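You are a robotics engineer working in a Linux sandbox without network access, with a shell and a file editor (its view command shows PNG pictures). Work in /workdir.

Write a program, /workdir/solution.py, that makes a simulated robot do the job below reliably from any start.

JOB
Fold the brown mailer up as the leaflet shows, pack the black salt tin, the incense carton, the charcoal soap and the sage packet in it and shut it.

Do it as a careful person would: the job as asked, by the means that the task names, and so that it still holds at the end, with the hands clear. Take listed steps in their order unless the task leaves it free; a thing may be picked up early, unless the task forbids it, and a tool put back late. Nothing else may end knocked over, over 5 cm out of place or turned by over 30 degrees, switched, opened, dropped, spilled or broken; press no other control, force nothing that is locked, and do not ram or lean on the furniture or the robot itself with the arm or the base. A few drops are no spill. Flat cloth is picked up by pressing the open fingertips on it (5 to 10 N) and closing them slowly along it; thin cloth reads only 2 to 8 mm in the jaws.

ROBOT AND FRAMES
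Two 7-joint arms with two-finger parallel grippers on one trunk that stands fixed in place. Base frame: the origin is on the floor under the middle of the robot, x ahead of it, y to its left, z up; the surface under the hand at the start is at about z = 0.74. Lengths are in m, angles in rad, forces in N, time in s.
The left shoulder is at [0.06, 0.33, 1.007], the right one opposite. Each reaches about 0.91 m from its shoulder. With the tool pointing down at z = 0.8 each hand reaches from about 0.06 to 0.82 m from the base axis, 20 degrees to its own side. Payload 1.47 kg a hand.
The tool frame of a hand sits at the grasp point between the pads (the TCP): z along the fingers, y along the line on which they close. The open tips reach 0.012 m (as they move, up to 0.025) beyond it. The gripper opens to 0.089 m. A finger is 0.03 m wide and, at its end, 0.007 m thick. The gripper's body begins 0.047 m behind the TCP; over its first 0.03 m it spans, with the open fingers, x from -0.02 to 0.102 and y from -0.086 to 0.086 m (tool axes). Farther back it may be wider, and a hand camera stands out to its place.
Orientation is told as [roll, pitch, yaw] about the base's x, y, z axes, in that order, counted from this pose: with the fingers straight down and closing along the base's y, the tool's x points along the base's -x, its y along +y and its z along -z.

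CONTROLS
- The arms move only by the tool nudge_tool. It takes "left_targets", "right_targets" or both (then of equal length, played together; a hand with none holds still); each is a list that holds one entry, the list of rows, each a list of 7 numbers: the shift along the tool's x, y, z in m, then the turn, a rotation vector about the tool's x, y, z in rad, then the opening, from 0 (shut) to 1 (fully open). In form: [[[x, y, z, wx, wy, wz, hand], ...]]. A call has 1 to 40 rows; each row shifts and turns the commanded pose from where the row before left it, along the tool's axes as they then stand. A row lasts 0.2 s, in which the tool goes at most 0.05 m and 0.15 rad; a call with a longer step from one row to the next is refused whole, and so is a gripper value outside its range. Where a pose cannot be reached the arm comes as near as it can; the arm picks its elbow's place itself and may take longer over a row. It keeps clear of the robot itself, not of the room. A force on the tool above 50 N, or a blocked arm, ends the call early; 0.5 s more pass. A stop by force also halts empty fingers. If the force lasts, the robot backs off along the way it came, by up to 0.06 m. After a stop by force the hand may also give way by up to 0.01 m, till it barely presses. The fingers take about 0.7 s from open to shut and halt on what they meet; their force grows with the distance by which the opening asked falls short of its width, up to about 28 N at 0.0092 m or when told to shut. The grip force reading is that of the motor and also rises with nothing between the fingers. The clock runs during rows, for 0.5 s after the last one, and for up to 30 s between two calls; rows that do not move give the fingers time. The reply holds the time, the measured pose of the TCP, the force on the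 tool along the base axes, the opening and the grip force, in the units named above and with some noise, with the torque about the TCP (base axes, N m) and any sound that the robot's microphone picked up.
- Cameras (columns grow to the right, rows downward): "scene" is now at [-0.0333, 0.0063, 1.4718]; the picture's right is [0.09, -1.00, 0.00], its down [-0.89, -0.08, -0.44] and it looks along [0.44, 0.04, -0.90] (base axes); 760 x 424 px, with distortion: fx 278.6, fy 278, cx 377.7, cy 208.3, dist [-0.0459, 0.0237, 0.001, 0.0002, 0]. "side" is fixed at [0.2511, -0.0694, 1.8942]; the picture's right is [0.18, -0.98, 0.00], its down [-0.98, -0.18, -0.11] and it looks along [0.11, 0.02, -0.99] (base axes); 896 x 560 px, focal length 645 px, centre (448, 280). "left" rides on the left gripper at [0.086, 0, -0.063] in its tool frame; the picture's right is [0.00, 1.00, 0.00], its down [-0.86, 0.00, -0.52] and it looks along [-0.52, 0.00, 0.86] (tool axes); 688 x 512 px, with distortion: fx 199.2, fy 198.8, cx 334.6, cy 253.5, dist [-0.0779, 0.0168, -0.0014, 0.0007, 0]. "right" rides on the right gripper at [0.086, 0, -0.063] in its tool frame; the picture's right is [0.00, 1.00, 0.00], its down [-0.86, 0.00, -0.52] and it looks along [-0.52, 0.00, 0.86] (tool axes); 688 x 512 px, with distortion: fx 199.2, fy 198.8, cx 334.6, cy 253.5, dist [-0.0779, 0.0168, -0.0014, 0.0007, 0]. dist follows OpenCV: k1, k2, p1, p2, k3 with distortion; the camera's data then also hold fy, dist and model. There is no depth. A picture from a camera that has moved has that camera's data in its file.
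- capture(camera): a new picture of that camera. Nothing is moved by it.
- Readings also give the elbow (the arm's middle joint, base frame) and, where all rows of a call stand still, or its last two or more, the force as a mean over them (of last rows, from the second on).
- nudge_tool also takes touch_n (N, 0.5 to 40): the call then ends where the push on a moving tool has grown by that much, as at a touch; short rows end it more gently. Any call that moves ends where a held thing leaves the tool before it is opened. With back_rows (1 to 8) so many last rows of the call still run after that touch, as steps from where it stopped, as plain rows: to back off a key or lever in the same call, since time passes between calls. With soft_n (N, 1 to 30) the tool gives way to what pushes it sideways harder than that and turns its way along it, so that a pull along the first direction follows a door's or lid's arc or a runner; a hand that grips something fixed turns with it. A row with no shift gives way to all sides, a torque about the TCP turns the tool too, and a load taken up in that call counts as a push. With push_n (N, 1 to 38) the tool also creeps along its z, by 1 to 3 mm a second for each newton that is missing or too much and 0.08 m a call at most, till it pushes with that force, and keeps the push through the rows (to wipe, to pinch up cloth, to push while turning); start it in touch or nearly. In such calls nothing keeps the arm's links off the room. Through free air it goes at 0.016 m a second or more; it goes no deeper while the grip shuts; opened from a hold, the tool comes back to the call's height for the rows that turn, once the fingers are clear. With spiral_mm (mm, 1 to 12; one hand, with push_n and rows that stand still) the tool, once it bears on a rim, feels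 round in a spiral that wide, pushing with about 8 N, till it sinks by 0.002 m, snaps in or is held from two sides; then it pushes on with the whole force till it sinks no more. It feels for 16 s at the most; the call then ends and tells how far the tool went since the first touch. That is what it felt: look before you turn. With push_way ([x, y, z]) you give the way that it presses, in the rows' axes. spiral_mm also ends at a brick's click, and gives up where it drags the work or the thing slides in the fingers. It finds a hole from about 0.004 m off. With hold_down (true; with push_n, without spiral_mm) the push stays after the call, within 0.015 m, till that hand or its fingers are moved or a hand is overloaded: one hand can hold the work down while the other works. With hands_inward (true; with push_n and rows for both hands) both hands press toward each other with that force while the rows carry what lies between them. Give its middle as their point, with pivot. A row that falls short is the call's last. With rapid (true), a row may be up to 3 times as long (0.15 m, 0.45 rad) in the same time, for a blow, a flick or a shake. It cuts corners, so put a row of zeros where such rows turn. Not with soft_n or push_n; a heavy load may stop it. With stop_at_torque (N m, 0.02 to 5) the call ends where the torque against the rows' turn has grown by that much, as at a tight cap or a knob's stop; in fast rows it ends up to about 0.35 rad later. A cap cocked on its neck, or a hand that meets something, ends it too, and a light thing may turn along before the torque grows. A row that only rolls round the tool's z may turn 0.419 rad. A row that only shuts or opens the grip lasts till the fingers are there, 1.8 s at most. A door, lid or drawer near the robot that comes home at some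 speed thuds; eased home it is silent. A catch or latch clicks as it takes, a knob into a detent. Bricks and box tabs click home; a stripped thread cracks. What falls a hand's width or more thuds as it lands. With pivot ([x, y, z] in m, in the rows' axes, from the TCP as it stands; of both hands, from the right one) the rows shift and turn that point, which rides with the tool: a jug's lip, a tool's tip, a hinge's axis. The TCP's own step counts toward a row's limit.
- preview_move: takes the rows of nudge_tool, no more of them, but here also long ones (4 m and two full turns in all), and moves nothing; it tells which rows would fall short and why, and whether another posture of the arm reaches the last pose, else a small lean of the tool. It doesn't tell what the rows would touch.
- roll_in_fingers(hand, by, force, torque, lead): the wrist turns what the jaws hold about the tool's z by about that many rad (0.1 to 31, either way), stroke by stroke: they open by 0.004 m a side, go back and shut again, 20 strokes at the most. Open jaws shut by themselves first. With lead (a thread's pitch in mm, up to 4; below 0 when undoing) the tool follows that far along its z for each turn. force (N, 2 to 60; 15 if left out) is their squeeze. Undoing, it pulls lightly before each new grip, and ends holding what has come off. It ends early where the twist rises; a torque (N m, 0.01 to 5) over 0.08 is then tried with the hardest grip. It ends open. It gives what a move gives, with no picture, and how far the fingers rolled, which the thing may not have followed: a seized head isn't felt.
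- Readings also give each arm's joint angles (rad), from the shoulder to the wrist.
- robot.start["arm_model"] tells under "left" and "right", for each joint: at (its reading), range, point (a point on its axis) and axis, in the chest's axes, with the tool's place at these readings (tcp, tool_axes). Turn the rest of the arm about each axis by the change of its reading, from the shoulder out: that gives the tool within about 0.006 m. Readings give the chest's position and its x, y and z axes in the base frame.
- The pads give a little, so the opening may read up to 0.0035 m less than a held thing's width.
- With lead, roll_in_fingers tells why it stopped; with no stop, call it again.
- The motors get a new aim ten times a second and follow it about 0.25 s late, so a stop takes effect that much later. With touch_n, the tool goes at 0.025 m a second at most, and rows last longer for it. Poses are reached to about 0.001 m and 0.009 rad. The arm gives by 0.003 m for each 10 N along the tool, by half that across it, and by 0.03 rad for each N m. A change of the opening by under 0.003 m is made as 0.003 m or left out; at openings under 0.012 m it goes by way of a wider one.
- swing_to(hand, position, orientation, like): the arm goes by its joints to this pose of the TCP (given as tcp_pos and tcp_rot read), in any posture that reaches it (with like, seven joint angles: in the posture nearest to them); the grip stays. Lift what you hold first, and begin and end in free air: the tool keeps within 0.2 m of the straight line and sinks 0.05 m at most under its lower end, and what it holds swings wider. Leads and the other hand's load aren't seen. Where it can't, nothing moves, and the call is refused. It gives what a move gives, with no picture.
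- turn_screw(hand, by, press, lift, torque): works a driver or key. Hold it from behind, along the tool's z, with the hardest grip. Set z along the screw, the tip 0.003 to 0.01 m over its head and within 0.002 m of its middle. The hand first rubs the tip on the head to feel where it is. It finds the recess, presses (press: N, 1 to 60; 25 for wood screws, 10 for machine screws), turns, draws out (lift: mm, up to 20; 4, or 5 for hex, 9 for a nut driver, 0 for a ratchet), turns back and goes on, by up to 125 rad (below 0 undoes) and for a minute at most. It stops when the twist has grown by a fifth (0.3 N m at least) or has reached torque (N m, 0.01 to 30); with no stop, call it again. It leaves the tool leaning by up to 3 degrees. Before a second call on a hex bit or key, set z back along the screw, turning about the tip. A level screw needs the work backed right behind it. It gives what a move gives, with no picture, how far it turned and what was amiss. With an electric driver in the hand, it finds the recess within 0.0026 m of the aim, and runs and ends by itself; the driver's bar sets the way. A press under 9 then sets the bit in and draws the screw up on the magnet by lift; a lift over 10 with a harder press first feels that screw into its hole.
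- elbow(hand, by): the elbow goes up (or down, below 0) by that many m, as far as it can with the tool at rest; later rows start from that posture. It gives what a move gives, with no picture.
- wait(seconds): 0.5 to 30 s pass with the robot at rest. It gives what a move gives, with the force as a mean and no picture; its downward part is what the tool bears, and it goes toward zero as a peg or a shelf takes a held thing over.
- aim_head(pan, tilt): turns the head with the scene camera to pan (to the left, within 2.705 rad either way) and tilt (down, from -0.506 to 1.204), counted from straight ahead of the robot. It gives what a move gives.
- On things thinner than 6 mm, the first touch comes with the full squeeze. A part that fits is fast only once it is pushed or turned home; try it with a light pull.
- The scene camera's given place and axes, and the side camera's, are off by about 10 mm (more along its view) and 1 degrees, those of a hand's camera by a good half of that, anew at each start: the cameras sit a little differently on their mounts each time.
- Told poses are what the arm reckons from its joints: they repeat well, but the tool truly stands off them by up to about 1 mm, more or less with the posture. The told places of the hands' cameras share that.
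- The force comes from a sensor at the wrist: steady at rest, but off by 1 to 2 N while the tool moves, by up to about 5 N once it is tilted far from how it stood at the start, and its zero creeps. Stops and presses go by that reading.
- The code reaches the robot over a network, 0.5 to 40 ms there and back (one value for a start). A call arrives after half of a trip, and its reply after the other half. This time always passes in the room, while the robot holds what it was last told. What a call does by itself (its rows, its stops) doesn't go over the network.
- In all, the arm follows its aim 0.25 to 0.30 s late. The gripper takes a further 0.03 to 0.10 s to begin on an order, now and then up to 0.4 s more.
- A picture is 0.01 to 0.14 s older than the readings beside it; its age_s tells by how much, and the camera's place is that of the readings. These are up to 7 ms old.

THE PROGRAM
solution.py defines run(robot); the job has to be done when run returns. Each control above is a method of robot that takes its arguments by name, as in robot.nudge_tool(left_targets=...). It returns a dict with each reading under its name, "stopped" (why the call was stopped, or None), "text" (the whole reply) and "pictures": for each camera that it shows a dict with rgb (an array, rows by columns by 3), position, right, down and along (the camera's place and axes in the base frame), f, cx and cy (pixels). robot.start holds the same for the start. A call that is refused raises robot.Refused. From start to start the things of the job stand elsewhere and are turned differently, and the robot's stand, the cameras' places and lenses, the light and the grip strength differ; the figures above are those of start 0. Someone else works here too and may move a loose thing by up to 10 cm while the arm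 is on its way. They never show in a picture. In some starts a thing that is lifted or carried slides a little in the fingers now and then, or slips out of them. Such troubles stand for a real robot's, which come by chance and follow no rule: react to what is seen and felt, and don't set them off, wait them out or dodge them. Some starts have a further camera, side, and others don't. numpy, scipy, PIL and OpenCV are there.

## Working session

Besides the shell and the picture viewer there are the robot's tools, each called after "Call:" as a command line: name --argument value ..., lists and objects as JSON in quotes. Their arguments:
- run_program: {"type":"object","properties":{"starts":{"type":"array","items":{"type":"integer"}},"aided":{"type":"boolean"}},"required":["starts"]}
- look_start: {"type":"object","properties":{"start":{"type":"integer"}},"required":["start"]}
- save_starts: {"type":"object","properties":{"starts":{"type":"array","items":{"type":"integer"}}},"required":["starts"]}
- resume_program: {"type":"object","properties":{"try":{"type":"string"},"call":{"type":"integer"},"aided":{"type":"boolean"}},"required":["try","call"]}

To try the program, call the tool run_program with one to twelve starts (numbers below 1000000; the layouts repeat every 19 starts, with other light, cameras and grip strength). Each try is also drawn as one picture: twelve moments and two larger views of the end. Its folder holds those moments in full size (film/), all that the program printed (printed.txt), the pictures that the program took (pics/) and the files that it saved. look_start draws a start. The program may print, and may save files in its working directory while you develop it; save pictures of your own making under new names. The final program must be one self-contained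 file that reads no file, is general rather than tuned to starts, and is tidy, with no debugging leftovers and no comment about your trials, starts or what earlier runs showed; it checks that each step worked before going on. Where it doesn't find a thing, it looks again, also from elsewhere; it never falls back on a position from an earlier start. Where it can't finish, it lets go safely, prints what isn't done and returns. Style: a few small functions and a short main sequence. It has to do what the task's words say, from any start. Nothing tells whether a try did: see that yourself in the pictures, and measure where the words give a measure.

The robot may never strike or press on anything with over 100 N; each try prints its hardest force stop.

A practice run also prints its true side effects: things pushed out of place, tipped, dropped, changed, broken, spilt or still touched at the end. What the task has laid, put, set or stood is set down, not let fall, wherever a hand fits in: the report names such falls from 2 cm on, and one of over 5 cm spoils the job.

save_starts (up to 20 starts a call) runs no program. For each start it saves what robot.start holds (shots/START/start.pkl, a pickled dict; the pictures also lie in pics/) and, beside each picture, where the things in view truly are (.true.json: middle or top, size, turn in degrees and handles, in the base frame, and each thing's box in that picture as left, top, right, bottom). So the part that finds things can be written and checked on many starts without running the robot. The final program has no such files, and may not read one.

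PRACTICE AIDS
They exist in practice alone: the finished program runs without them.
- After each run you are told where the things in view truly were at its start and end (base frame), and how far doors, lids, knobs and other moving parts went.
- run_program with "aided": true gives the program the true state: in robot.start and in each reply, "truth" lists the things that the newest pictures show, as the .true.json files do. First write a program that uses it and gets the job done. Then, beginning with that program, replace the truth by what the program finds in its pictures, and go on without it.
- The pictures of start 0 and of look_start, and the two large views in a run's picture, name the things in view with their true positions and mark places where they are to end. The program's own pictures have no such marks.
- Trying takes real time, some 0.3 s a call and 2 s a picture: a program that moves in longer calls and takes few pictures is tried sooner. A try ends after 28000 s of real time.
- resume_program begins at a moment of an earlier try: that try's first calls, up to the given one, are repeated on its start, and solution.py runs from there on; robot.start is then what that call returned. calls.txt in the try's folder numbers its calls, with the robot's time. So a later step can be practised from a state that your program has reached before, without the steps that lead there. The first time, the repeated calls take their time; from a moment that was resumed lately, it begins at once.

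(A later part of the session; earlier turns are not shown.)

```bash
cd /workdir; wc -l dev/f/*.py; cat dev/mkf.sh; cat dev/f/core.py
```

```text
    1 dev/f/cheat.py
  225 dev/f/core.py
   48 dev/f/e.py
  254 dev/f/fold.py
   43 dev/f/frame.py
  117 dev/f/hook.py
  113 dev/f/mailer.py
   41 dev/f/main.py
  174 dev/f/pack.py
  189 dev/f/room.py
  196 dev/f/see.py
   97 dev/f/shut.py
    1 dev/f/state.py
 1499 total
#!/bin/bash
cd /workdir/dev/f; cat core.py frame.py see.py room.py mailer.py pack.py fold.py shut.py main.py "$@" > /workdir/solution.py; python3 -m py_compile /workdir/solution.py && echo ok
import re
from contextlib import suppress
from functools import cached_property, partial
from itertools import permutations

import cv2
import numpy as np
from scipy.optimize import least_squares
from scipy.spatial import cKDTree
from scipy.spatial.transform import Rotation

HANDS = ('left', 'right')
SIDE = {'left': 1, 'right': -1}
OTHER = {'left': 'right', 'right': 'left'}
OUT = {'left': -90, 'right': 90}    # yaw at which a hand's camera is on its outer side
DOWN = np.diag([-1., 1., -1.])      # tool axes with the fingers straight down
FULL = 0.0888                       # widest opening


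class Stuck(Exception):
    """A step did not work."""


def vec(*v):
    return np.array(v, float)


def rot(axis, deg):
    return Rotation.from_euler(axis, deg, degrees=True).as_matrix()


def rotvec(R):
    return Rotation.from_matrix(R).as_rotvec()


def turned(v):
    return Rotation.from_rotvec(v).as_matrix()


def reach(gap):
    """How far the fingertips stand beyond the TCP at this opening."""
    return np.sqrt(.055 ** 2 - (gap / 2 - .0089) ** 2) - .0299


class Arm:
    """Kinematics of one arm, from the robot's own model."""

    def __init__(self, model, chest):
        self.at, self.range = np.array(model['at']), np.array(model['range'])
        self.points = np.array(model['point']) + chest
        self.axes = np.array(model['axis']) / np.linalg.norm(model['axis'], axis=1)[:, None]
        self.tcp = np.array(model['tcp']) + chest
        self.R = Rotation.from_matrix(np.array(model['tool_axes']).T).as_matrix()
        self.out = vec(0, np.sign(self.points[0][1]), 0)
        self.wide = .33     # how far out to its side the elbow may go

    def forward(self, q):
        R, t, points, axes = np.eye(3), np.zeros(3), [], []
        for point, axis, Q in zip(self.points, self.axes, turned(self.axes * (q - self.at)[:, None])):
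            points.append(R @ point + t)
            axes.append(R @ axis)
            t, R = t + R @ (point - Q @ point), R @ Q
        p, points, axes = R @ self.tcp + t, np.array(points), np.array(axes)
        return p, R @ self.R, np.vstack([np.cross(axes, p - points).T, axes.T]), points

    def bearing(self, point):
        return np.arctan2(point[1] - self.points[0][1], point[0] - self.points[0][0])

    def swept(self, start, end):
        """By how many degrees the hand turns if it goes from one spot to another with its wrist still."""
        return np.degrees(self.bearing(end) - self.bearing(start))

    def elbow(self, q):
        return self.forward(q)[3][3] @ self.out

    def follow(self, q, p, R, wide=np.inf, upright=False):
        """The joint angles next to q for a pose, with the elbow upright or at most so far out; and the error left."""
        for _ in range(60):
            a, B, J, points = self.forward(q)
            over = max(0, points[3] @ self.out - wide)
            err = np.r_[p - a, .3 * rotvec(R @ B.T), -q[2] if upright else -over]
            if np.abs(err).max() < 1e-4:
                break
            elbow = np.eye(7)[2] if upright else np.cross(J[3:].T, points[3] - points) @ self.out * (np.arange(7) < 3) * (over > 0)
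            J = np.vstack([J[:3], .3 * J[3:], elbow])
            step = J.T @ np.linalg.solve(J @ J.T + 2e-4 * np.eye(7), err)
            q = q + step * min(1, .4 / np.abs(step).max())
        return q, np.abs(err).max()

    def chain(self, q, poses, wide=np.inf):
        for p, R, _ in poses:
            q = self.follow(q, p, R, wide)[0]
            yield q

    def solve(self, p, R):
        """Joint angles for a pose, with the elbow up and not too far out; and how badly they do."""
        q = vec(self.bearing(p - R[:, 2] * .2) * self.axes[0][2], 0, 0, 2.2, 0, 1, 0)
        q[6] = rotvec(self.forward(q)[1].T @ R)[2] * np.sign(self.axes[6] @ self.R[:, 2])
        q, error = self.follow(self.follow(q, p, R, upright=True)[0], p, R, self.wide)
        q[[4, 6]] = (q[[4, 6]] + np.pi) % (2 * np.pi) - np.pi
        margin = np.minimum(q - self.range[:, 0], self.range[:, 1] - q)
        return q, error + .1 * np.maximum(0, .2 - margin).sum()


class Hands:
    """Both hands, moved by absolute poses (position, axes, opening) in the base frame."""

    def __init__(self, robot):
        self.robot, self.now = robot, robot.start
        chest = np.array(robot.start['chest position'])
        self.arm = {h: Arm(robot.start['arm_model'][h], chest) for h in HANDS}
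        self.aim = {h: self.pose(h) for h in HANDS}
        self.gap = {h: self.now[h + '_opening'] for h in HANDS}
        self.mount = {h: np.zeros(6) for h in HANDS}
        self.clicks, self.carrying = 0, None

    def view(self, hand):
        return View(self.robot.capture(camera=hand)['pictures'][hand], self.mount[hand])

    def pose(self, hand):
        R = Rotation.from_euler('xyz', self.now[hand + '_tcp_rot']).as_matrix() @ DOWN
        return np.array(self.now[hand + '_tcp_pos']), R

    def force(self, hand):
        return np.array(self.now[hand + '_force'])

    def holds(self, hand):
        return self.now[hand + '_gripper_force'] > 1.5 and self.now[hand + '_opening'] > self.gap[hand] + .0005

    def steps(self, ways, step, turn):
        """Cut the hands' ways into steps short enough for a row, keeping the hands in time with each other."""
        last = [(*self.aim[h], self.gap[h]) for h in ways]
        for poses in zip(*ways.values()):
            legs = [(p, R, gap, q - p, rotvec(R.T @ Q), g - gap) for (p, R, gap), (q, Q, g) in zip(last, poses)]
            n = int(np.ceil(max(max(np.linalg.norm(leg[3]) / step, np.linalg.norm(leg[4]) / turn, .5) for leg in legs) - 1e-6))
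            for t in np.arange(1, n + 1) / n:
                yield [(p + shift * t, R @ turned(spin * t), gap + wider * t) for p, R, gap, shift, spin, wider in legs]
            last = poses

    def note(self, reply, hands):
        """Take in the reply to a move; True if the jaws only lost touch with something that they did not carry."""
        self.now, stop = reply, reply['stopped'] or ''
        self.clicks += str(reply.get('heard')).count('click')
        if stop:
            self.aim.update({h: self.pose(h) for h in hands})
        if 'limit' in stop or 'blocked' in stop:
            raise Stuck(f'an arm met something ({stop})')
        return 'held thing' in stop and not self.carrying

    def go(self, ways, step=.04, turn=.13, **options):
        """Lead one or both hands through lists of poses; True if the move was stopped early."""
        steps = list(self.steps(ways, step, turn))
        while steps:
            rows = {h: [] for h in ways}
            for poses in steps[:40]:
                for hand, (q, Q, gap) in zip(ways, poses):
                    p, R = self.aim[hand]
                    rows[hand].append(np.r_[R.T @ (q - p), rotvec(R.T @ Q), np.clip(gap / FULL, 0, 1)].tolist())
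                    self.aim[hand], self.gap[hand] = (q, Q), gap
            if self.note(self.robot.nudge_tool(**{h + '_targets': [rows[h]] for h in ways}, **options), ways):
                row = re.search(r'in row (\d+)', self.now['text'])
                rest = steps[int(row[1]) - 1 if row else 0:] or steps[-1:]
                return self.go(dict(zip(ways, zip(*rest))), step, turn, **options)
            if 'push_n' in options:
                self.aim.update({h: self.pose(h) for h in ways})
            if self.now['stopped']:
                return True
            steps = steps[40:]
        return False

    def move(self, hand, way, **options):
        return self.go({hand: way}, **options)

    def here(self, hand, shift=(0, 0, 0), gap=None):
        p, R = self.aim[hand]
        return p + shift, R, self.gap[hand] if gap is None else gap

    def travel(self, hand, way, **options):
        """A move through free air; by short swings where rows would let the elbow stray toward the wall."""
        arm, poses = self.arm[hand], [step[0] for step in self.steps({hand: way}, .04, .13)]
        joints = np.array(self.now[hand + '_joint angles'])
        wide = max(arm.wide, arm.elbow(joints) - .012)
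        if max(map(arm.elbow, arm.chain(joints, poses))) > wide + .015:
            for pose, like in zip(poses, arm.chain(joints, poses, wide)):
                self.swing(hand, (*pose[:2], self.gap[hand]), like)
            way = way[-1:]
        return self.move(hand, way, **options)

    def swing(self, hand, pose, like=None):
        """Go by the joints to a pose in free air, in the elbow-up posture unless another is given; then set the grip."""
        p, R = self.aim[hand] = pose[:2]
        like = self.arm[hand].solve(p, R)[0] if like is None else like
        if self.note(self.robot.swing_to(hand=hand, position=p.tolist(), like=like.tolist(),
                                         orientation=Rotation.from_matrix(R @ DOWN).as_euler('xyz').tolist()), [hand]):
            self.swing(hand, pose, like)
        elif abs(pose[2] - self.gap[hand]) > .003:
            self.move(hand, [pose])

    def touch(self, hand, shift, force=3, step=.04):
        return self.move(hand, [self.here(hand, shift)], touch_n=force, step=step)

    def settle(self, hand, pose):
        """Go to a pose in free air and take up any difference between the robot's aim and ours."""
        self.move(hand, [pose])
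        self.aim[hand] = self.pose(hand)
        self.move(hand, [pose])

    def rise(self, hand, to):
        """Straight up till the TCP is at this height."""
        for _ in range(3):
            lack = to - self.pose(hand)[0][2]
            if lack > .005:
                self.travel(hand, [self.here(hand, (0, 0, lack))])
                self.aim[hand] = self.pose(hand)

    def hold_down(self, hand, force=20):
        self.touch(hand, (0, 0, -.03))
        self.press(hand, force)

    def press(self, hand, force):
        """Press down on what the fingers touch, without pushing it aside, and keep pressing."""
        down = dict(push_way=(self.aim[hand][1].T @ vec(0, 0, -1)).tolist(), hold_down=True)
        for share in (.5, 1, 1):
            ease = self.force(hand) * vec(1, 1, 0) * (2 if share == 1 and self.force(hand)[2] < .7 * force else 1) * .0005
            self.move(hand, [self.here(hand, ease)] * 5, push_n=force * share, **down)
```

```bash
cd /workdir; cat dev/f/fold.py
```

```text
def hold(b, hand, M, u, v, lean=(0, 0), gap=0., over=.05, yaw=None):
    """Hold the mailer down on the table at a flat spot."""
    def at(z):
        return M.pose((u, v, z), OUT[hand] if yaw is None else yaw, lean, gap)

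    b.move(hand, [at(over)])
    b.settle(hand, at(.025))
    b.move(hand, [at(.012)])
    b.hold_down(hand, 35)
    M.look()


def pry_once(b, hand, c, length, top, push, gap=.04):
    """Press a pad on the edge of a flat flap and lift it by friction; True if it held."""
    lean = np.degrees(.0042 / gap)
    b.move(hand, [c.place(length + .01, .04, lean, gap)])
    b.settle(hand, c.place(length + .01, .008, lean, gap))
    b.touch(hand, (0, 0, -.02))
    z = c.tip(b.pose(hand), gap)[1]
    out, r, dz = c.frame.R @ np.r_[c.out, 0], length, 0
    for _ in range(8):
        b.move(hand, [c.place(r, z + dz, lean, gap)] * 3, step=.004)
        force, lifted = b.force(hand), c.tip(b.pose(hand), gap)[1] - z
        if abs(push - force @ out) < .15 * push and lifted < .0004:
            break
        r -= np.clip(push - force @ out, -5, 5) * .0007
        dz -= lifted if lifted > .0002 else -.0003 * max(0, force[2] - 1)
    for deg in np.linspace(0, top, int(top / 6) + 1)[1:]:
        b.move(hand, [c.arc(r, deg, lean, gap, z + dz)] * 3, step=.004)
        felt = b.force(hand) @ (out * np.cos(np.radians(deg)) + vec(0, 0, np.sin(np.radians(deg))))
        if felt < .25 * push:
            break
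        r -= np.clip(push - felt, -2, 2) * .0007
    b.move(hand, [c.arc(r + .002, deg * .6, lean, gap, z + dz), c.arc(length + .012, deg / 3, lean, gap, z)], step=.005)
    return felt >= .25 * push


def pry(b, hand, c, length, top, push):
    if not any(pry_once(b, hand, c, length, top, push) for _ in range(4)):
        raise Stuck('a flap would not lift')


def sweep(c, table, first, last, z=.001):
    """Poses along a table of (angle, radius, lean) about a crease."""
    deg, r, lean = np.array(table).T
    return [c.arc(np.interp(t, deg, r), t, np.interp(t, deg, lean), FULL, z) for t in np.linspace(first, last, int(abs(last - first) / 5) + 1)]


def front_wall(b, hand, M):
    """Pry the front wall up and fold it well past upright, as it springs back."""
    b.swing(hand, M.pose((-.11, 0, .09), -90, (0, 0), FULL))
    hold(b, OTHER[hand], M, .018, -.045, (20, 0))
    if M.angles['front'] < 15:
        pry(b, hand, Crease(M, (-.0563, -.03), (-1, 0), -90), .0632, 40, 11.5)
        M.look({'front': 15})
    c = Crease(M, (-.0563, .068), (-1, 0), -90)
    b.move(hand, [c.place(.08, .02, 12)])
    b.settle(hand, c.place(.075, .004, 12))
    table = [(0, .057, 12), (20, .054, 12), (45, .048, 12), (70, .045, 12), (160, .045, 12)]
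    b.move(hand, sweep(c, table, 0, 0, .003), step=.005)
    b.move(hand, sweep(c, table, 0, 146, .003) + sweep(c, table, 146, 146, .003) * 15 + sweep(c, table, 146, 65, .003), step=.01)
    home(b, hand, M)


def back_wall(b, hand, M):
    """Pry the tuck flap up, get a finger under it and raise it with the lid and the back wall as one."""
    other, c = OTHER[hand], Crease(M, (.0563, 0), (1, 0), -90)
    b.rise(other, TABLE + .05)
    if M.angles['back'] < 15:
        hold(b, other, M, .15, -.005, (-15, 0))
        b.move(hand, [M.pose((.27, .13, .08), -90, (0, 0), .04)])
        pry(b, hand, Crease(M, (.229, .025), (1, 0), -90), .056, 32, 11.5)
        M.angles['tuck'] = 9
        b.rise(other, TABLE + .05)
        b.move(other, [M.pose((.09, -.02, .04), 90, (0, 0), .05), M.pose((.02, -.12, .04), 90, (0, -8), .05)])
    else:
        b.move(hand, [M.pose((.24, .26, .08), -90, (0, 0), FULL), M.pose((.26, .12, .03), -90, (6, 0), FULL)], touch_n=10)
    hold(b, other, M, 0, -.19, (0, -8), .05, over=.04)
    b.move(hand, [c.place(.24, .03, 6)])
    b.settle(hand, c.place(.24, .002, 6))
    table = [(0, .2245, 6), (10, .2237, 8), (30, .222, 15), (45, .2205, 22), (60, .216, 24), (80, .203, 15), (110, .199, 5), (180, .199, 5)]
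    b.move(hand, sweep(c, table, 0, 0), step=.005)
    b.move(hand, sweep(c, table, 0, 149) + sweep(c, table, 149, 149) * 25 + sweep(c, table, 149, 72), step=.02)
    home(b, hand, M, over=.28)
    M.angles['lid'] = 3


def back_ear(b, hand, M):
    """Reach in from the side, under the lid's wing, and draw the ear round with the far finger."""
    s = SIDE[hand]
    way = [M.pose((u, s * v, z), OUT[hand], (back, s * out), .025, s) for u, v, z, back, out in (
        (.07, .2, .1, -12, 35), (.086, .175, .045, -12, 35), (.086, .135, .021, -12, 35), (.056, .135, .021, -12, 35), (.04, .13, .02, -12, 32),
        (.028, .118, .019, -10, 20), (.022, .102, .017, -10, 8), (.021, .088, .016, -10, 0), (.023, .077, .016, -10, -3), (.0305, .069, .016, -10, -3))]
    b.move(hand, way[:1])
    b.settle(hand, way[1])
    b.move(hand, way[2:] + way[-1:] * 12 + way[-2:-6:-1], step=.008)
    b.move(hand, [M.pose((.02, s * .15, .03), OUT[hand], (-10, s * 20), .025, s), M.pose((0, s * .18, .1), OUT[hand], (-5, s * 10), .025, s)])
    home(b, hand, M)


def front_ear(b, hand, M):
    """Push the ear round with shut fingers, low down so that the wall isn't tipped over."""
    s = SIDE[hand]

    def at(deg, z=.011):
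        r, a = np.interp(deg, (-40, 0), (.05, .04)), np.radians(deg)
        return M.pose((r * np.sin(a) - .063, s * (.0898 + r * np.cos(a)), z), s * 30,
                      (np.interp(deg, (30, 70), (-8, 0)), s * np.interp(deg, (0, 45), (0, 12))))

    b.swing(hand, at(-40, .18))
    b.settle(hand, at(-40, .07))
    b.move(hand, [at(t) for t in [*range(-40, 121, 8), *[121] * 12, *range(115, 30, -8)]], step=.012)
    home(b, hand, M)


def side_up(b, hand, M):
    """Raise a side wall, with the other hand on the mailer's floor."""
    s, other = SIDE[hand], OTHER[hand]

    def at(d, z):
        return M.pose((-.025, s * (.0932 + d), z), 180, (np.interp(d, (0, .1), (-8, 0)), s * np.interp(d, (.06, .12), (12, 22))))

    home(b, other, M, -s * 40, over=.17)
    b.move(other, [M.pose((-.01, -s * .05, .17))])
    hold(b, other, M, -.003, -s * .03, over=.1, yaw=0)
    b.swing(hand, M.pose((-.02, s * .26, .17), 180, (0, 0), .04))
    if M.angles[hand + ' wall'] < 15:
        pry(b, hand, Crease(M, (-.012, s * .1564), (0, s), 180), .0693, 55, 6)
    b.move(hand, [b.here(hand, (0, 0, .015)), at(.16, .04)])
    b.settle(hand, at(.145, .004))
    way = [at(d, z) for d, z in ((.131, .004), (.122, .013), (.113, .024), (.1, .04), (.08, .06), (.055, .08), (.03, .092), (.005, .098), (-.02, .097))]
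    b.move(hand, way + way[-1:] * 10, step=.008, touch_n=12)
    b.move(hand, [at(d, z) for d, z in ((.005, .098), (.05, .085), (.12, .06), (.13, .16))], step=.01)
    home(b, hand, M)
    home(b, other, M, over=.17)
    M.angles.update({hand + ' rim': 8, hand + ' lining': 17})


def draw_upright(b, hand, M, push=10):
    """Draw the front and back walls upright by pressing on the slanted ends of the ears on this side."""
    def at(deg, dz, v=.091):
        a = np.radians(deg)
        return M.pose(((18 - deg) * .0001, SIDE[hand] * v, .0665 * np.cos(a) + dz), OUT[hand], (-2, 0), 2 * (.0503 - .0665 * np.sin(a)))

    b.move(hand, [at(18, .1, .07), at(18, .03, .07), at(18, .02)])
    b.settle(hand, at(18, .014))
    if not b.touch(hand, (0, 0, -.025), 3):
        raise Stuck(f'the {hand} ears are not in place')
    dz = b.pose(hand)[0][2] - at(18, 0)[0][2]
    for deg in (18, 18, 22, 25, 28, 30):
        dz -= np.clip(push - b.force(hand)[2], -5, 6) * .0004
        b.move(hand, [at(deg, dz)] * 3)
    M.look({'front': 88, 'back': 87, 'lid': 0, hand + ' wall': 35})


def pinch_ears(b, hand, M):
    """Pinch the ends of both ears on this side, which keeps the walls as they stand, and hold the box down by them."""
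    def at(v, z, gap):
        return M.pose((0, SIDE[hand] * v, z), 0, (-4, 0), gap)

    b.swing(hand, at(.1, .19, .03))
    b.move(hand, [at(.085, .13, .03), at(.085, .08, .03)])
    b.settle(hand, at(.095, .065, .03))
    if b.move(hand, [at(.095, .04, .026), at(.094, .03, .02)], step=.005, touch_n=8):
        raise Stuck(f'the {hand} ears are not in place')
    b.move(hand, [at(.091, .03, 0)] * 6)
    if not b.holds(hand):
        raise Stuck(f'the {hand} ears are not between the fingers')
    b.press(hand, 6)


def by_wall(M, hand, d, z, gap=0., lean=0, yaw=0):
    """The pose with the inner fingertip this far outside a side wall's crease."""
    s = SIDE[hand]
    return M.pose((-.008, s * (.0932 + d), z), s * yaw, (0, s * lean), gap, -s)


def roll_in(b, hand, M):
    """Roll a side wall's lining over the ears and down into the box."""
    at, b.clicks = partial(by_wall, M, hand), 0
    b.swing(hand, at(.135, .18, yaw=40))
    b.settle(hand, at(.135, .06, yaw=40))
    b.move(hand, [at(.08, .075, yaw=30), at(.04, .081, yaw=15), at(.012, .079)], step=.01)
    # Shut fingers crease the narrow rim; then one finger backs the wall while the other bends the lining down.
    b.move(hand, [at(.003, .079), at(-.004, .078), at(-.011, .073), at(-.017, .063)], step=.002)
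    b.move(hand, [at(-.017, .073, gap) for gap in np.linspace(0, .036, 10)], step=.004)
    b.move(hand, [at(-.019, .057, .036, 8, 8), *(at(-.018, .056, gap, 8, 8) for gap in (.031, .026, .021, .021)), at(-.016, .049, .019, 4, 4)], step=.002)
    b.move(hand, [at(-.016, .049, .019, 4, 4), at(-.024, .043, .028), at(-.028, .022, .032), at(-.028, .008, .032)], step=.004)
    b.move(hand, [at(.0015 - gap, .02 - .35 * gap, gap) for gap in np.arange(.0285, .014, -.0035)])


def release(b, hand):
    b.move(hand, [(*b.pose(hand), .02)] * 3)


def lock(b, hand, M):
    """Tap the lining outward till its tabs click into their slots, then press the wall home and keep pressing."""
    at = partial(by_wall, M, hand)
    for failed, first in enumerate((.0102, .0105, .0108, .01, .0104)):
        if failed == 3 and b.holds(OTHER[hand]):
            release(b, OTHER[hand])     # lets the front and back walls give, in case the rim has caught on them
        b.move(hand, [at(-.0034 - gap / 2, .015, gap) for ask in np.arange(first, .007, -.0005) for gap in [ask + .0035] * 2 + [ask] * 5])
        if b.clicks:
            break
    b.move(hand, [at(-.0034 - gap / 2, .015, gap) for gap in (.018, .018, .03, .03)])
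    b.rise(hand, TABLE + .11)
    b.settle(hand, at(-.004, .08))
    b.hold_down(hand, 20)
    if not b.clicks:
        raise Stuck(f'the {hand} wall did not lock')
    M.angles.update({f'{hand} {part}': 90 for part in ('wall', 'rim', 'lining', 'front ear', 'back ear')}, front=90, back=89)


def fold(b, hand, M, step, name, rest, least):
    """Repeat a step till a crease is seen to stay folded far enough."""
    M.angles.setdefault(name, 0)
    for _ in range(3):
        step(b, hand, M)
        if M.measure(name, rest) >= least:
            return
    raise Stuck(f'the "{name}" crease does not stay folded')


def fold_up(b, M, place):
    """Front and back walls up, their ears in, and the side walls rolled over the ears and locked."""
    for hand in HANDS:
        home(b, hand, M)
    fold(b, 'left', M, front_wall, 'front', 77, 65)
    draw_near(b, M, place)
    fold(b, 'left', M, back_wall, 'back', 75, 65)
    for hand in HANDS:
        if hand == 'right':
            home(b, hand, M)
            hold(b, 'left', M, 0, .19, (0, 8), .05, over=.04)
        fold(b, hand, M, back_ear, hand + ' back ear', 82, 68)
        fold(b, hand, M, front_ear, hand + ' front ear', 82, 68)
    home(b, 'left', M)
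    for hand in HANDS:
        fold(b, hand, M, side_up, hand + ' wall', 47, 30)
    draw_upright(b, 'left', M)
    pinch_ears(b, 'right', M)
    home(b, 'left', M, over=.17)
    roll_in(b, 'left', M)
    lock(b, 'left', M)
    release(b, 'right')
    home(b, 'right', M, over=.17)
    M.look()
    roll_in(b, 'right', M)
    lock(b, 'right', M)
    for hand in HANDS:
        home(b, hand, M, over=.17)
    M.look()
```

```bash
cd /workdir; cat dev/f/frame.py dev/f/room.py dev/f/mailer.py
```

```text
class Frame:
    """Axes u, v, z at a place (x, y, yaw) on the table."""

    def __init__(self, place):
        self.place = np.array(place, float)

    @property
    def R(self):
        return rot('z', self.place[2])

    def point(self, u, v, z):
        return vec(*self.place[:2], TABLE) + self.R @ vec(u, v, z)

    def spot(self, at):
        return vec(*self.point(*at, 0)[:2], self.place[2])

    def pose(self, at, yaw=0, lean=(0, 0), gap=0., finger=0):
        """The pose that puts a fingertip (-1, 1, or 0 for between them) at a point; the wrist leans toward u, v."""
        R = self.R @ turned(np.radians([-lean[1], lean[0], 0])) @ rot('z', yaw) @ DOWN
        return self.point(*at) - R @ vec(0, finger * gap / 2, reach(gap)), R, gap

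    def tip(self, pose, gap, finger=0):
        return self.R.T @ (pose[0] + pose[1] @ vec(0, finger * gap / 2, reach(gap)) - self.point(0, 0, 0))


class Crease:
    """A level crease of the mailer, worked by the outer finger of a hand that closes across it."""

    def __init__(self, frame, at, out, yaw):
        self.frame, self.at, self.out, self.yaw = frame, vec(*at), vec(*out), yaw
        self.finger = np.sign(rot('z', yaw)[:2, 1] @ self.out)

    def place(self, d, z, lean=3, gap=FULL):
        return self.frame.pose((*(self.at + self.out * d), z), self.yaw, self.out * lean, gap, self.finger)

    def arc(self, r, deg, lean=3, gap=FULL, z=0.):
        return self.place(r * np.cos(np.radians(deg)), z + r * np.sin(np.radians(deg)), lean, gap)

    def tip(self, pose, gap=FULL):
        p = self.frame.tip(pose, gap, self.finger)
        return (p[:2] - self.at) @ self.out, p[2]


def block(long, wide):
    return mirrored([(-long / 2, wide / 2), (long / 2, wide / 2)])


def placed(points, place):
    return np.array(points)[..., :2] @ rot('z', place[2])[:2, :2].T + place[:2]


class Map:
    """What the views show of a level patch, seen from straight above: its edges and its colour."""

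    def __init__(self, views, centre, half, z, cell):
        axes = [np.arange(c - h, c + h, cell) for c, h in zip(centre, half)]
        self.cell, self.grid = cell, np.stack(np.meshgrid(*axes, [z], indexing='ij'), -1)[:, :, 0]
        shades = np.array([view.sample(view.shade, view.project(self.grid)) for view in views])
        slope = (np.gradient(shades, axis=1) + 1j * np.gradient(shades, axis=2)) * (1 / cell)
        edges = (slope ** 2).sum(-1) * (1 / ((np.abs(slope) ** 2).sum(-1) + 30 ** 2))
        self.edges = np.nansum(edges, 0) / np.maximum(np.isfinite(edges).sum(0), 1)
        self.colour = np.ma.median(np.ma.masked_invalid(shades), 0).filled(0)

    def like(self, colour):
        """How near each spot comes to this colour, from 0 to 1; brightness counts less, as things may glare."""
        off = cv2.GaussianBlur(self.colour, (0, 0), .005 / self.cell) - colour
        light = off.mean(-1)
        return 1 / (1 + ((off - light[..., None]) ** 2).sum(-1) / .12 ** 2 + (light / .4) ** 2)

    def match(self, outline, yaws, tint=None, allowed=1, sides=1):
        """Score and place (x, y, yaw) at which an outline (its weakest of so many sides) fits the edges, and its area a tint."""
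        def total(image, kernel):
            return cv2.filter2D(image.astype(np.float32), -1, kernel.astype(np.float32), borderType=cv2.BORDER_CONSTANT)

        def agreement(rim):
            return (total(self.edges.real, rim.real) + total(self.edges.imag, rim.imag)) / np.abs(rim).sum()

        size, best = int(np.linalg.norm(outline, axis=1).max() / self.cell) + 3, (-1, None)
        for yaw in yaws:
            area = np.zeros((2 * size + 1,) * 2, np.float32)
            corners = placed(outline, vec(0, 0, yaw)) / self.cell + size
            cv2.fillPoly(area, [np.round(corners[:, ::-1] * 16).astype(np.int32)], 1, shift=4)
            slope = np.dstack(np.gradient(cv2.GaussianBlur(area, (0, 0), .7))) @ (1, 1j)
            side = np.round((np.angle(slope, deg=True) - yaw) / 90) % sides
            score = np.min([agreement(slope ** 2 * (side == i)) for i in range(sides)], 0) * allowed
            if tint is not None:
                score *= total(tint, area / area.sum())
            if score.max() > best[0]:
                best = score.max(), vec(*self.grid.reshape(-1, 3)[score.argmax(), :2], yaw)
        return best


class Good:
    """One of the things to be packed: its shape and colour, how it is held and where it goes."""

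    def __init__(self, name, outline, colour, width, spot, ahead, lean):
        self.name, self.outline, self.colour, self.width = name, outline, colour, width
        self.spot, self.ahead, self.lean = spot, ahead, lean
        self.round, self.place = len(outline) > 4, None


HIGH = .019         # height of all four things
DISC = [(.0215 * np.cos(a), -.0215 * np.sin(a)) for a in np.arange(24) * np.pi / 12]     # the label on the tin
DESK, STAND = (.58, 1.23), (.193, .42)      # sizes of the table and of the leaflet's foot


def goods():
    """In the order of packing. The jaws close along each outline's second axis; colours are relative to the table's."""
    return [Good('incense carton', block(.066, .036), (-.12, -.39, -.1), .036, (.016, .031), .012, -8),
            Good('charcoal soap', block(.06, .038), (.12, .12, .09), .038, (.018, -.031), .012, -9),
            Good('sage packet', block(.03, .072), (-.09, 0, -.21), .072, (-.031, 0), 0, 0),
            Good('black salt tin', DISC, (-.58, -.65, -.77), .049, (.016, 0), 0, -15)]


def apart(points, others):
    """Distance from each point to the nearest of the others, seen from above."""
    return cKDTree(np.reshape(others, (-1, np.shape(others)[-1]))[:, :2]).query(np.array(points)[..., :2])[0]


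BODY = vec(*[(x, s * y, z) for s in (1, -1) for x, y, z in (        # corners of a hand and its camera, in tool axes
    (.105, .022, -.056), (.018, .086, -.045), (-.018, .086, -.045), (.037, .05, -.077), (-.058, .02, -.077), (-.04, .05, -.077))])
BLANK = edges((0, 0, 0), {})[0][::3]
BESIDE = np.mgrid[-.05:.131:.02, -.32:.321:.02].T.reshape(-1, 2)    # where the hands work low down beside the mailer


class Room:
    """The table, the walls round it, the leaflet's stand and the things to be packed."""

    def __init__(self, views, blank):
        self.goods = goods()
        top = Map(views, (.5, 0), (.45, .85), TABLE, .005)
        self.desk = top.match(block(*DESK), [0])[1]
        self.front = self.desk[0] - DESK[0] / 2
        warm = np.clip((top.colour[..., 0] - top.colour[..., 2]) / .1, 0, 1) * (apart(top.grid, placed(BLANK, blank)) > .055)
        on_desk = (np.abs(top.grid[..., :2] - self.desk[:2]) < np.subtract(DESK, STAND) / 2 + .02).all(-1)
        self.stand = top.match(block(*STAND), range(-30, 31, 2), warm, on_desk)[1] - (.01, -.007, 0)

    def free(self, points):
        """How far points keep from the walls and the leaflet, which leans back."""
        h = points[..., 2] - TABLE if points.shape[-1] > 2 else 0
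        u, v = np.moveaxis((points[..., :2] - self.stand[:2]) @ rot('z', self.stand[2])[:2, :2], -1, 0)
        leaflet = np.maximum(np.maximum(.5 * h - u - STAND[0] / 2, np.abs(v) - STAND[1] / 2), h - .28)
        return np.minimum(leaflet, np.minimum(self.front + DESK[0] - points[..., 0], DESK[1] / 2 - np.abs(points[..., 1] - self.desk[1])))

    def others(self, good):
        return [g for g in self.goods if g is not good and g.place is not None]

    def find(self, good, views, centre=None):
        """Look for a thing's top on the whole table, or round a spot that the last view shows best; its place, or None."""
        top = Map(views, *((self.desk, np.divide(DESK, 2)) if centre is None else (centre, (.15, .15))), TABLE + HIGH, .0025)
        allowed = (self.free(top.grid) > .02) & (apart(top.grid, [(0, 0, 0)] + [g.place for g in self.others(good)]) > .03)
        score, place = top.match(good.outline, [0] if good.round else range(0, 180, 10), top.like(good.colour), allowed, 4)
        if score < .1:
            return None
        top = Map(views if centre is None else views[-1:], place, (.06, .06), TABLE + HIGH, .0007)
        return tuple(top.match(good.outline, [0] if good.round else place[2] + np.arange(-8, 9, 2), None, apart(top.grid, [place]) < .008)[1])

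    def seek(self, good, views):
        place = self.find(good, views)
        if place is None:
            raise Stuck(f'the {good.name} is not to be seen')
        return place


def arm_length(hand, points):
    return apart(points, [(.06, SIDE[hand] * .33)])


def work_places(room):
    """Where the mailer is best folded, in easy reach and with room for the hands: while its front wall lies flat, and after."""
    def first(place):
        return vec(max(place[0], room.front + .14), *place[1:])

    def fault(place):
        sides = room.free(placed([(u, v) for u in (-.05, .09) for v in np.arange(-.3, .41, .05)], place)).min()
        near, far = arm_length('left', placed([(-.095, .128), (.3, .025)], place))
        lacks = .02 - sides, .035 - room.free(placed(BLANK, first(place))).min(), far - .69, (.28 - near) * .3
        return np.maximum(0, lacks).sum() + .02 * np.hypot(2 * (place[0] - .39), place[1] - .04)

    best = min((vec(room.front + x, y, 0) for x in np.arange(.09, .205, .01) for y in np.arange(.03, .2, .01)), key=fault)
    return first(best), best


def slide_path(room, start, end):
    """Places through which the flat blank can slide, bowed aside as far as the leaflet and the walls demand."""
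    end = end + (0, 0, 360 * np.round((start[2] - end[2]) / 360))
    t = np.linspace(0, 1, 25)[:, None]
    bow = np.minimum(1, 4 * np.minimum(t, 1 - t))

    def fault(path):
        points = np.array([placed(BLANK[::2], p) for p in path])
        free, over = room.free(points).min(1), room.front - points[..., 0].min(1)
        return (np.maximum(0, min(.02, free[0]) - free).sum() + np.maximum(0, over - max(.05, over[0])).sum() * .3
                + .02 * np.linalg.norm(np.diff(path[:, :2], axis=0), axis=1).sum())

    return min((start + (end - start) * t + bow * (x, y, 0) for x in np.arange(-4, 4) * .025 for y in np.arange(-2, 7) * .025), key=fault)


PRESS = [(-.09, .05), (-.09, -.05), (.175, 0), (.255, 0), (0, .195), (0, -.195), (0, .125), (0, -.125)]


def stroke(room, path):
    """Two spots on the blank for the left and the right hand, and how much of the path they can take it along."""
    def usable(hand, spot):
        at = np.array([placed(spot, p) for p in path])
        p, R, _ = Frame((0, 0, 0)).pose((0, 0, 0), OUT[hand])
        body = (p + BODY * (1, .6, 1) @ R.T) + np.pad(at, ((0, 0), (0, 1)))[:, None]
        return ((at[:, 0] > room.front + .03) & (room.free(body).min(1) > .025) & (np.abs(arm_length(hand, at) - .47) < .21)
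                & (SIDE[hand] * at[:, 1] > -.12)), at

    options = []
    for a, c in permutations(PRESS, 2):
        (left, p), (right, q) = usable('left', a), usable('right', c)
        span = np.linalg.norm(p[0] - q[0])
        good = left & right & (p[:, 1] - q[:, 1] > .16) & (np.abs(path[:, 2] - path[0, 2]) < 50) & (span > .24)
        options.append((np.cumprod(good).sum(), span, a, c))
    count, _, a, c = max(options)
    return {'left': a, 'right': c}, path[:count]


def parking(room, good, busy):
    """The nearest free spot for a thing that lies in the way, and the hand that reaches both."""
    spots = np.mgrid[room.front + .05:.7:.01, -.55:.55:.01].T.reshape(-1, 2)
    others, options = [g.place for g in room.goods if g is not good], []
    for hand in HANDS:
        lacks = [3 * (.08 - apart(spots, busy)), .11 - apart(spots, others), .14 - room.free(spots), np.abs(arm_length(hand, spots) - .48) - .15,
                 -.05 - SIDE[hand] * spots[:, 1], -.05 - SIDE[hand] * good.place[1], arm_length(hand, good.place) - .68]
        fault = sum(np.maximum(0, lack) for lack in lacks) + .02 * apart(spots, [good.place])
        options.append((fault.min(), hand, spots[fault.argmin()]))
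    return min(options)[1:]


class Mailer(Frame):
    """The mailer as last seen: its origin is under the middle of its floor, u points to the lid, v to the left."""

    def __init__(self, b, place):
        super().__init__(place)
        self.b, self.angles = b, {}

    def look(self, expected=()):
        """Take a picture with each hand and bring the place up to date, given the creases' expected angles."""
        self.angles.update(expected)
        views = [self.b.view(h) for h in HANDS]
        starts = self.place, search_mailer(views, self.angles, self.place, vec(.1, .1, 32))
        near, far = (fit_mailer(views, start, self.angles, list(self.angles)) for start in starts)
        self.place = (far if far[0] > 1.3 * near[0] else near)[1]
        return views

    def measure(self, name, expected):
        """Look whether a crease rests at about the expected angle; returns that angle or the lesser one found."""
        before, views = self.place, self.look({name: expected})
        if crease_angle(views, self.place, self.angles, name, expected) != expected:
            self.place = before
            self.look({name: crease_angle(views, before, self.angles, name, expected)})
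        return self.angles[name]

    def covers(self, place, margin=0.):
        return (np.abs(np.subtract(place, self.place) @ self.R)[:2] < vec(.0563, .0932) + margin).all()


def survey(b, higher=0.):
    """Pictures of the whole table from both hands, each turned four ways."""
    views = []
    for hand in HANDS:
        b.rise(hand, TABLE + .38)
    for x, y, z, yaw in ((.36, .22, .39, 15), (.38, .25, .36, 90), (.36, .22, .29, 180), (.34, .18, .27, 270)):
        for hand in HANDS:
            b.swing(hand, Frame((0, 0, 0)).pose((x, SIDE[hand] * y, z + higher), SIDE[hand] * yaw, (0, 0), FULL))
        views += [b.view(h) for h in HANDS]
    return views


def calibrate(b, views):
    """Find the flat blank, and from its known shape how the cameras sit on the hands."""
    place = search_mailer(views[:2], {}, vec(.45, 0, 0), vec(.24, .4, 176))
    return fit_mailer(views, place, {}, mounts=list(b.mount.values()), spans=(12, 8, 4, 2, 2))[1]


def home(b, hand, M, yaw=None, over=.12):
    """Take a hand up and out to its own side, open it and set its posture afresh."""
    b.rise(hand, TABLE + over)
    p, R, gap = M.pose((-.03, SIDE[hand] * .26, .2), OUT[hand] if yaw is None else yaw, (0, 0), FULL)
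    if abs(b.now[hand + '_joint angles'][6]) > 2:
        b.travel(hand, [b.here(hand, (0, 0, max(0, p[2] - b.aim[hand][0][2])), gap)])
    else:
        Q = b.aim[hand][1]
        b.travel(hand, [(p, turned(np.cross(Q[:, 2], R[:, 2])) @ Q, gap)])
    b.swing(hand, (p, R, gap))


def slide(b, spots, path, force=6.5):
    """Press on the blank with both hands and take it along a path."""
    def poses(places, z):
        return {h: [Frame((*placed(spots[h], p), 0)).pose((0, 0, z[h]), OUT[h]) for p in places] for h in HANDS}

    b.go(poses(path[:1], dict.fromkeys(HANDS, .17)))
    for hand in HANDS:
        b.swing(hand, b.here(hand))
    b.go(poses(path[:1], dict.fromkeys(HANDS, .02)))
    b.go(poses(path[:1], dict.fromkeys(HANDS, -.005)), touch_n=3)
    z = {h: Frame(path[0]).tip(b.pose(h), 0)[2] for h in HANDS}
    for _ in range(3):
        z = {h: z[h] - (force - b.force(h)[2]) * .0004 for h in HANDS}
        b.go(poses(path[[0] * 3], z))
    b.go(poses(path, z), step=.005, touch_n=25)
    b.go(poses(path[-1:], dict.fromkeys(HANDS, .17)))


def make_room(b, M, room, first, later):
    """Slide the blank to where it can be folded, and first put aside what lies in the way."""
    for _ in range(20):
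        for hand in HANDS:
            home(b, hand, Frame(first))
        M.look()
        off = np.hypot(*(M.place - first)[:2]) > .01 or abs((M.place[2] + 180) % 360 - 180) > 3
        path = slide_path(room, M.place, first) if off else M.place[None]
        busy = np.vstack([placed(BLANK, p) for p in path] + [placed(BESIDE, later)])
        in_the_way = [g for g in room.goods if apart(g.place, busy) < .06]
        if in_the_way:
            park(b, M, room, in_the_way[0], busy)
        elif off:
            spots, path = stroke(room, path)
            if len(path) < 2:
                break
            slide(b, spots, path)
            M.place = path[-1]
        else:
            return
    raise Stuck('there is no room to fold the mailer')


def draw_near(b, M, place):
    """With its front wall up, the mailer can stand so near the table's edge that its far end is in easy reach."""
    for _ in range(3):
        if M.place[0] < place[0] + .012:
            return
        home(b, 'right', M)
        slide(b, {h: (0, SIDE[h] * .195) for h in HANDS}, np.linspace(M.place, place, 10))
        M.place = place
        for hand in HANDS:
            home(b, hand, M)
        M.look()
    raise Stuck('the mailer does not slide')
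```

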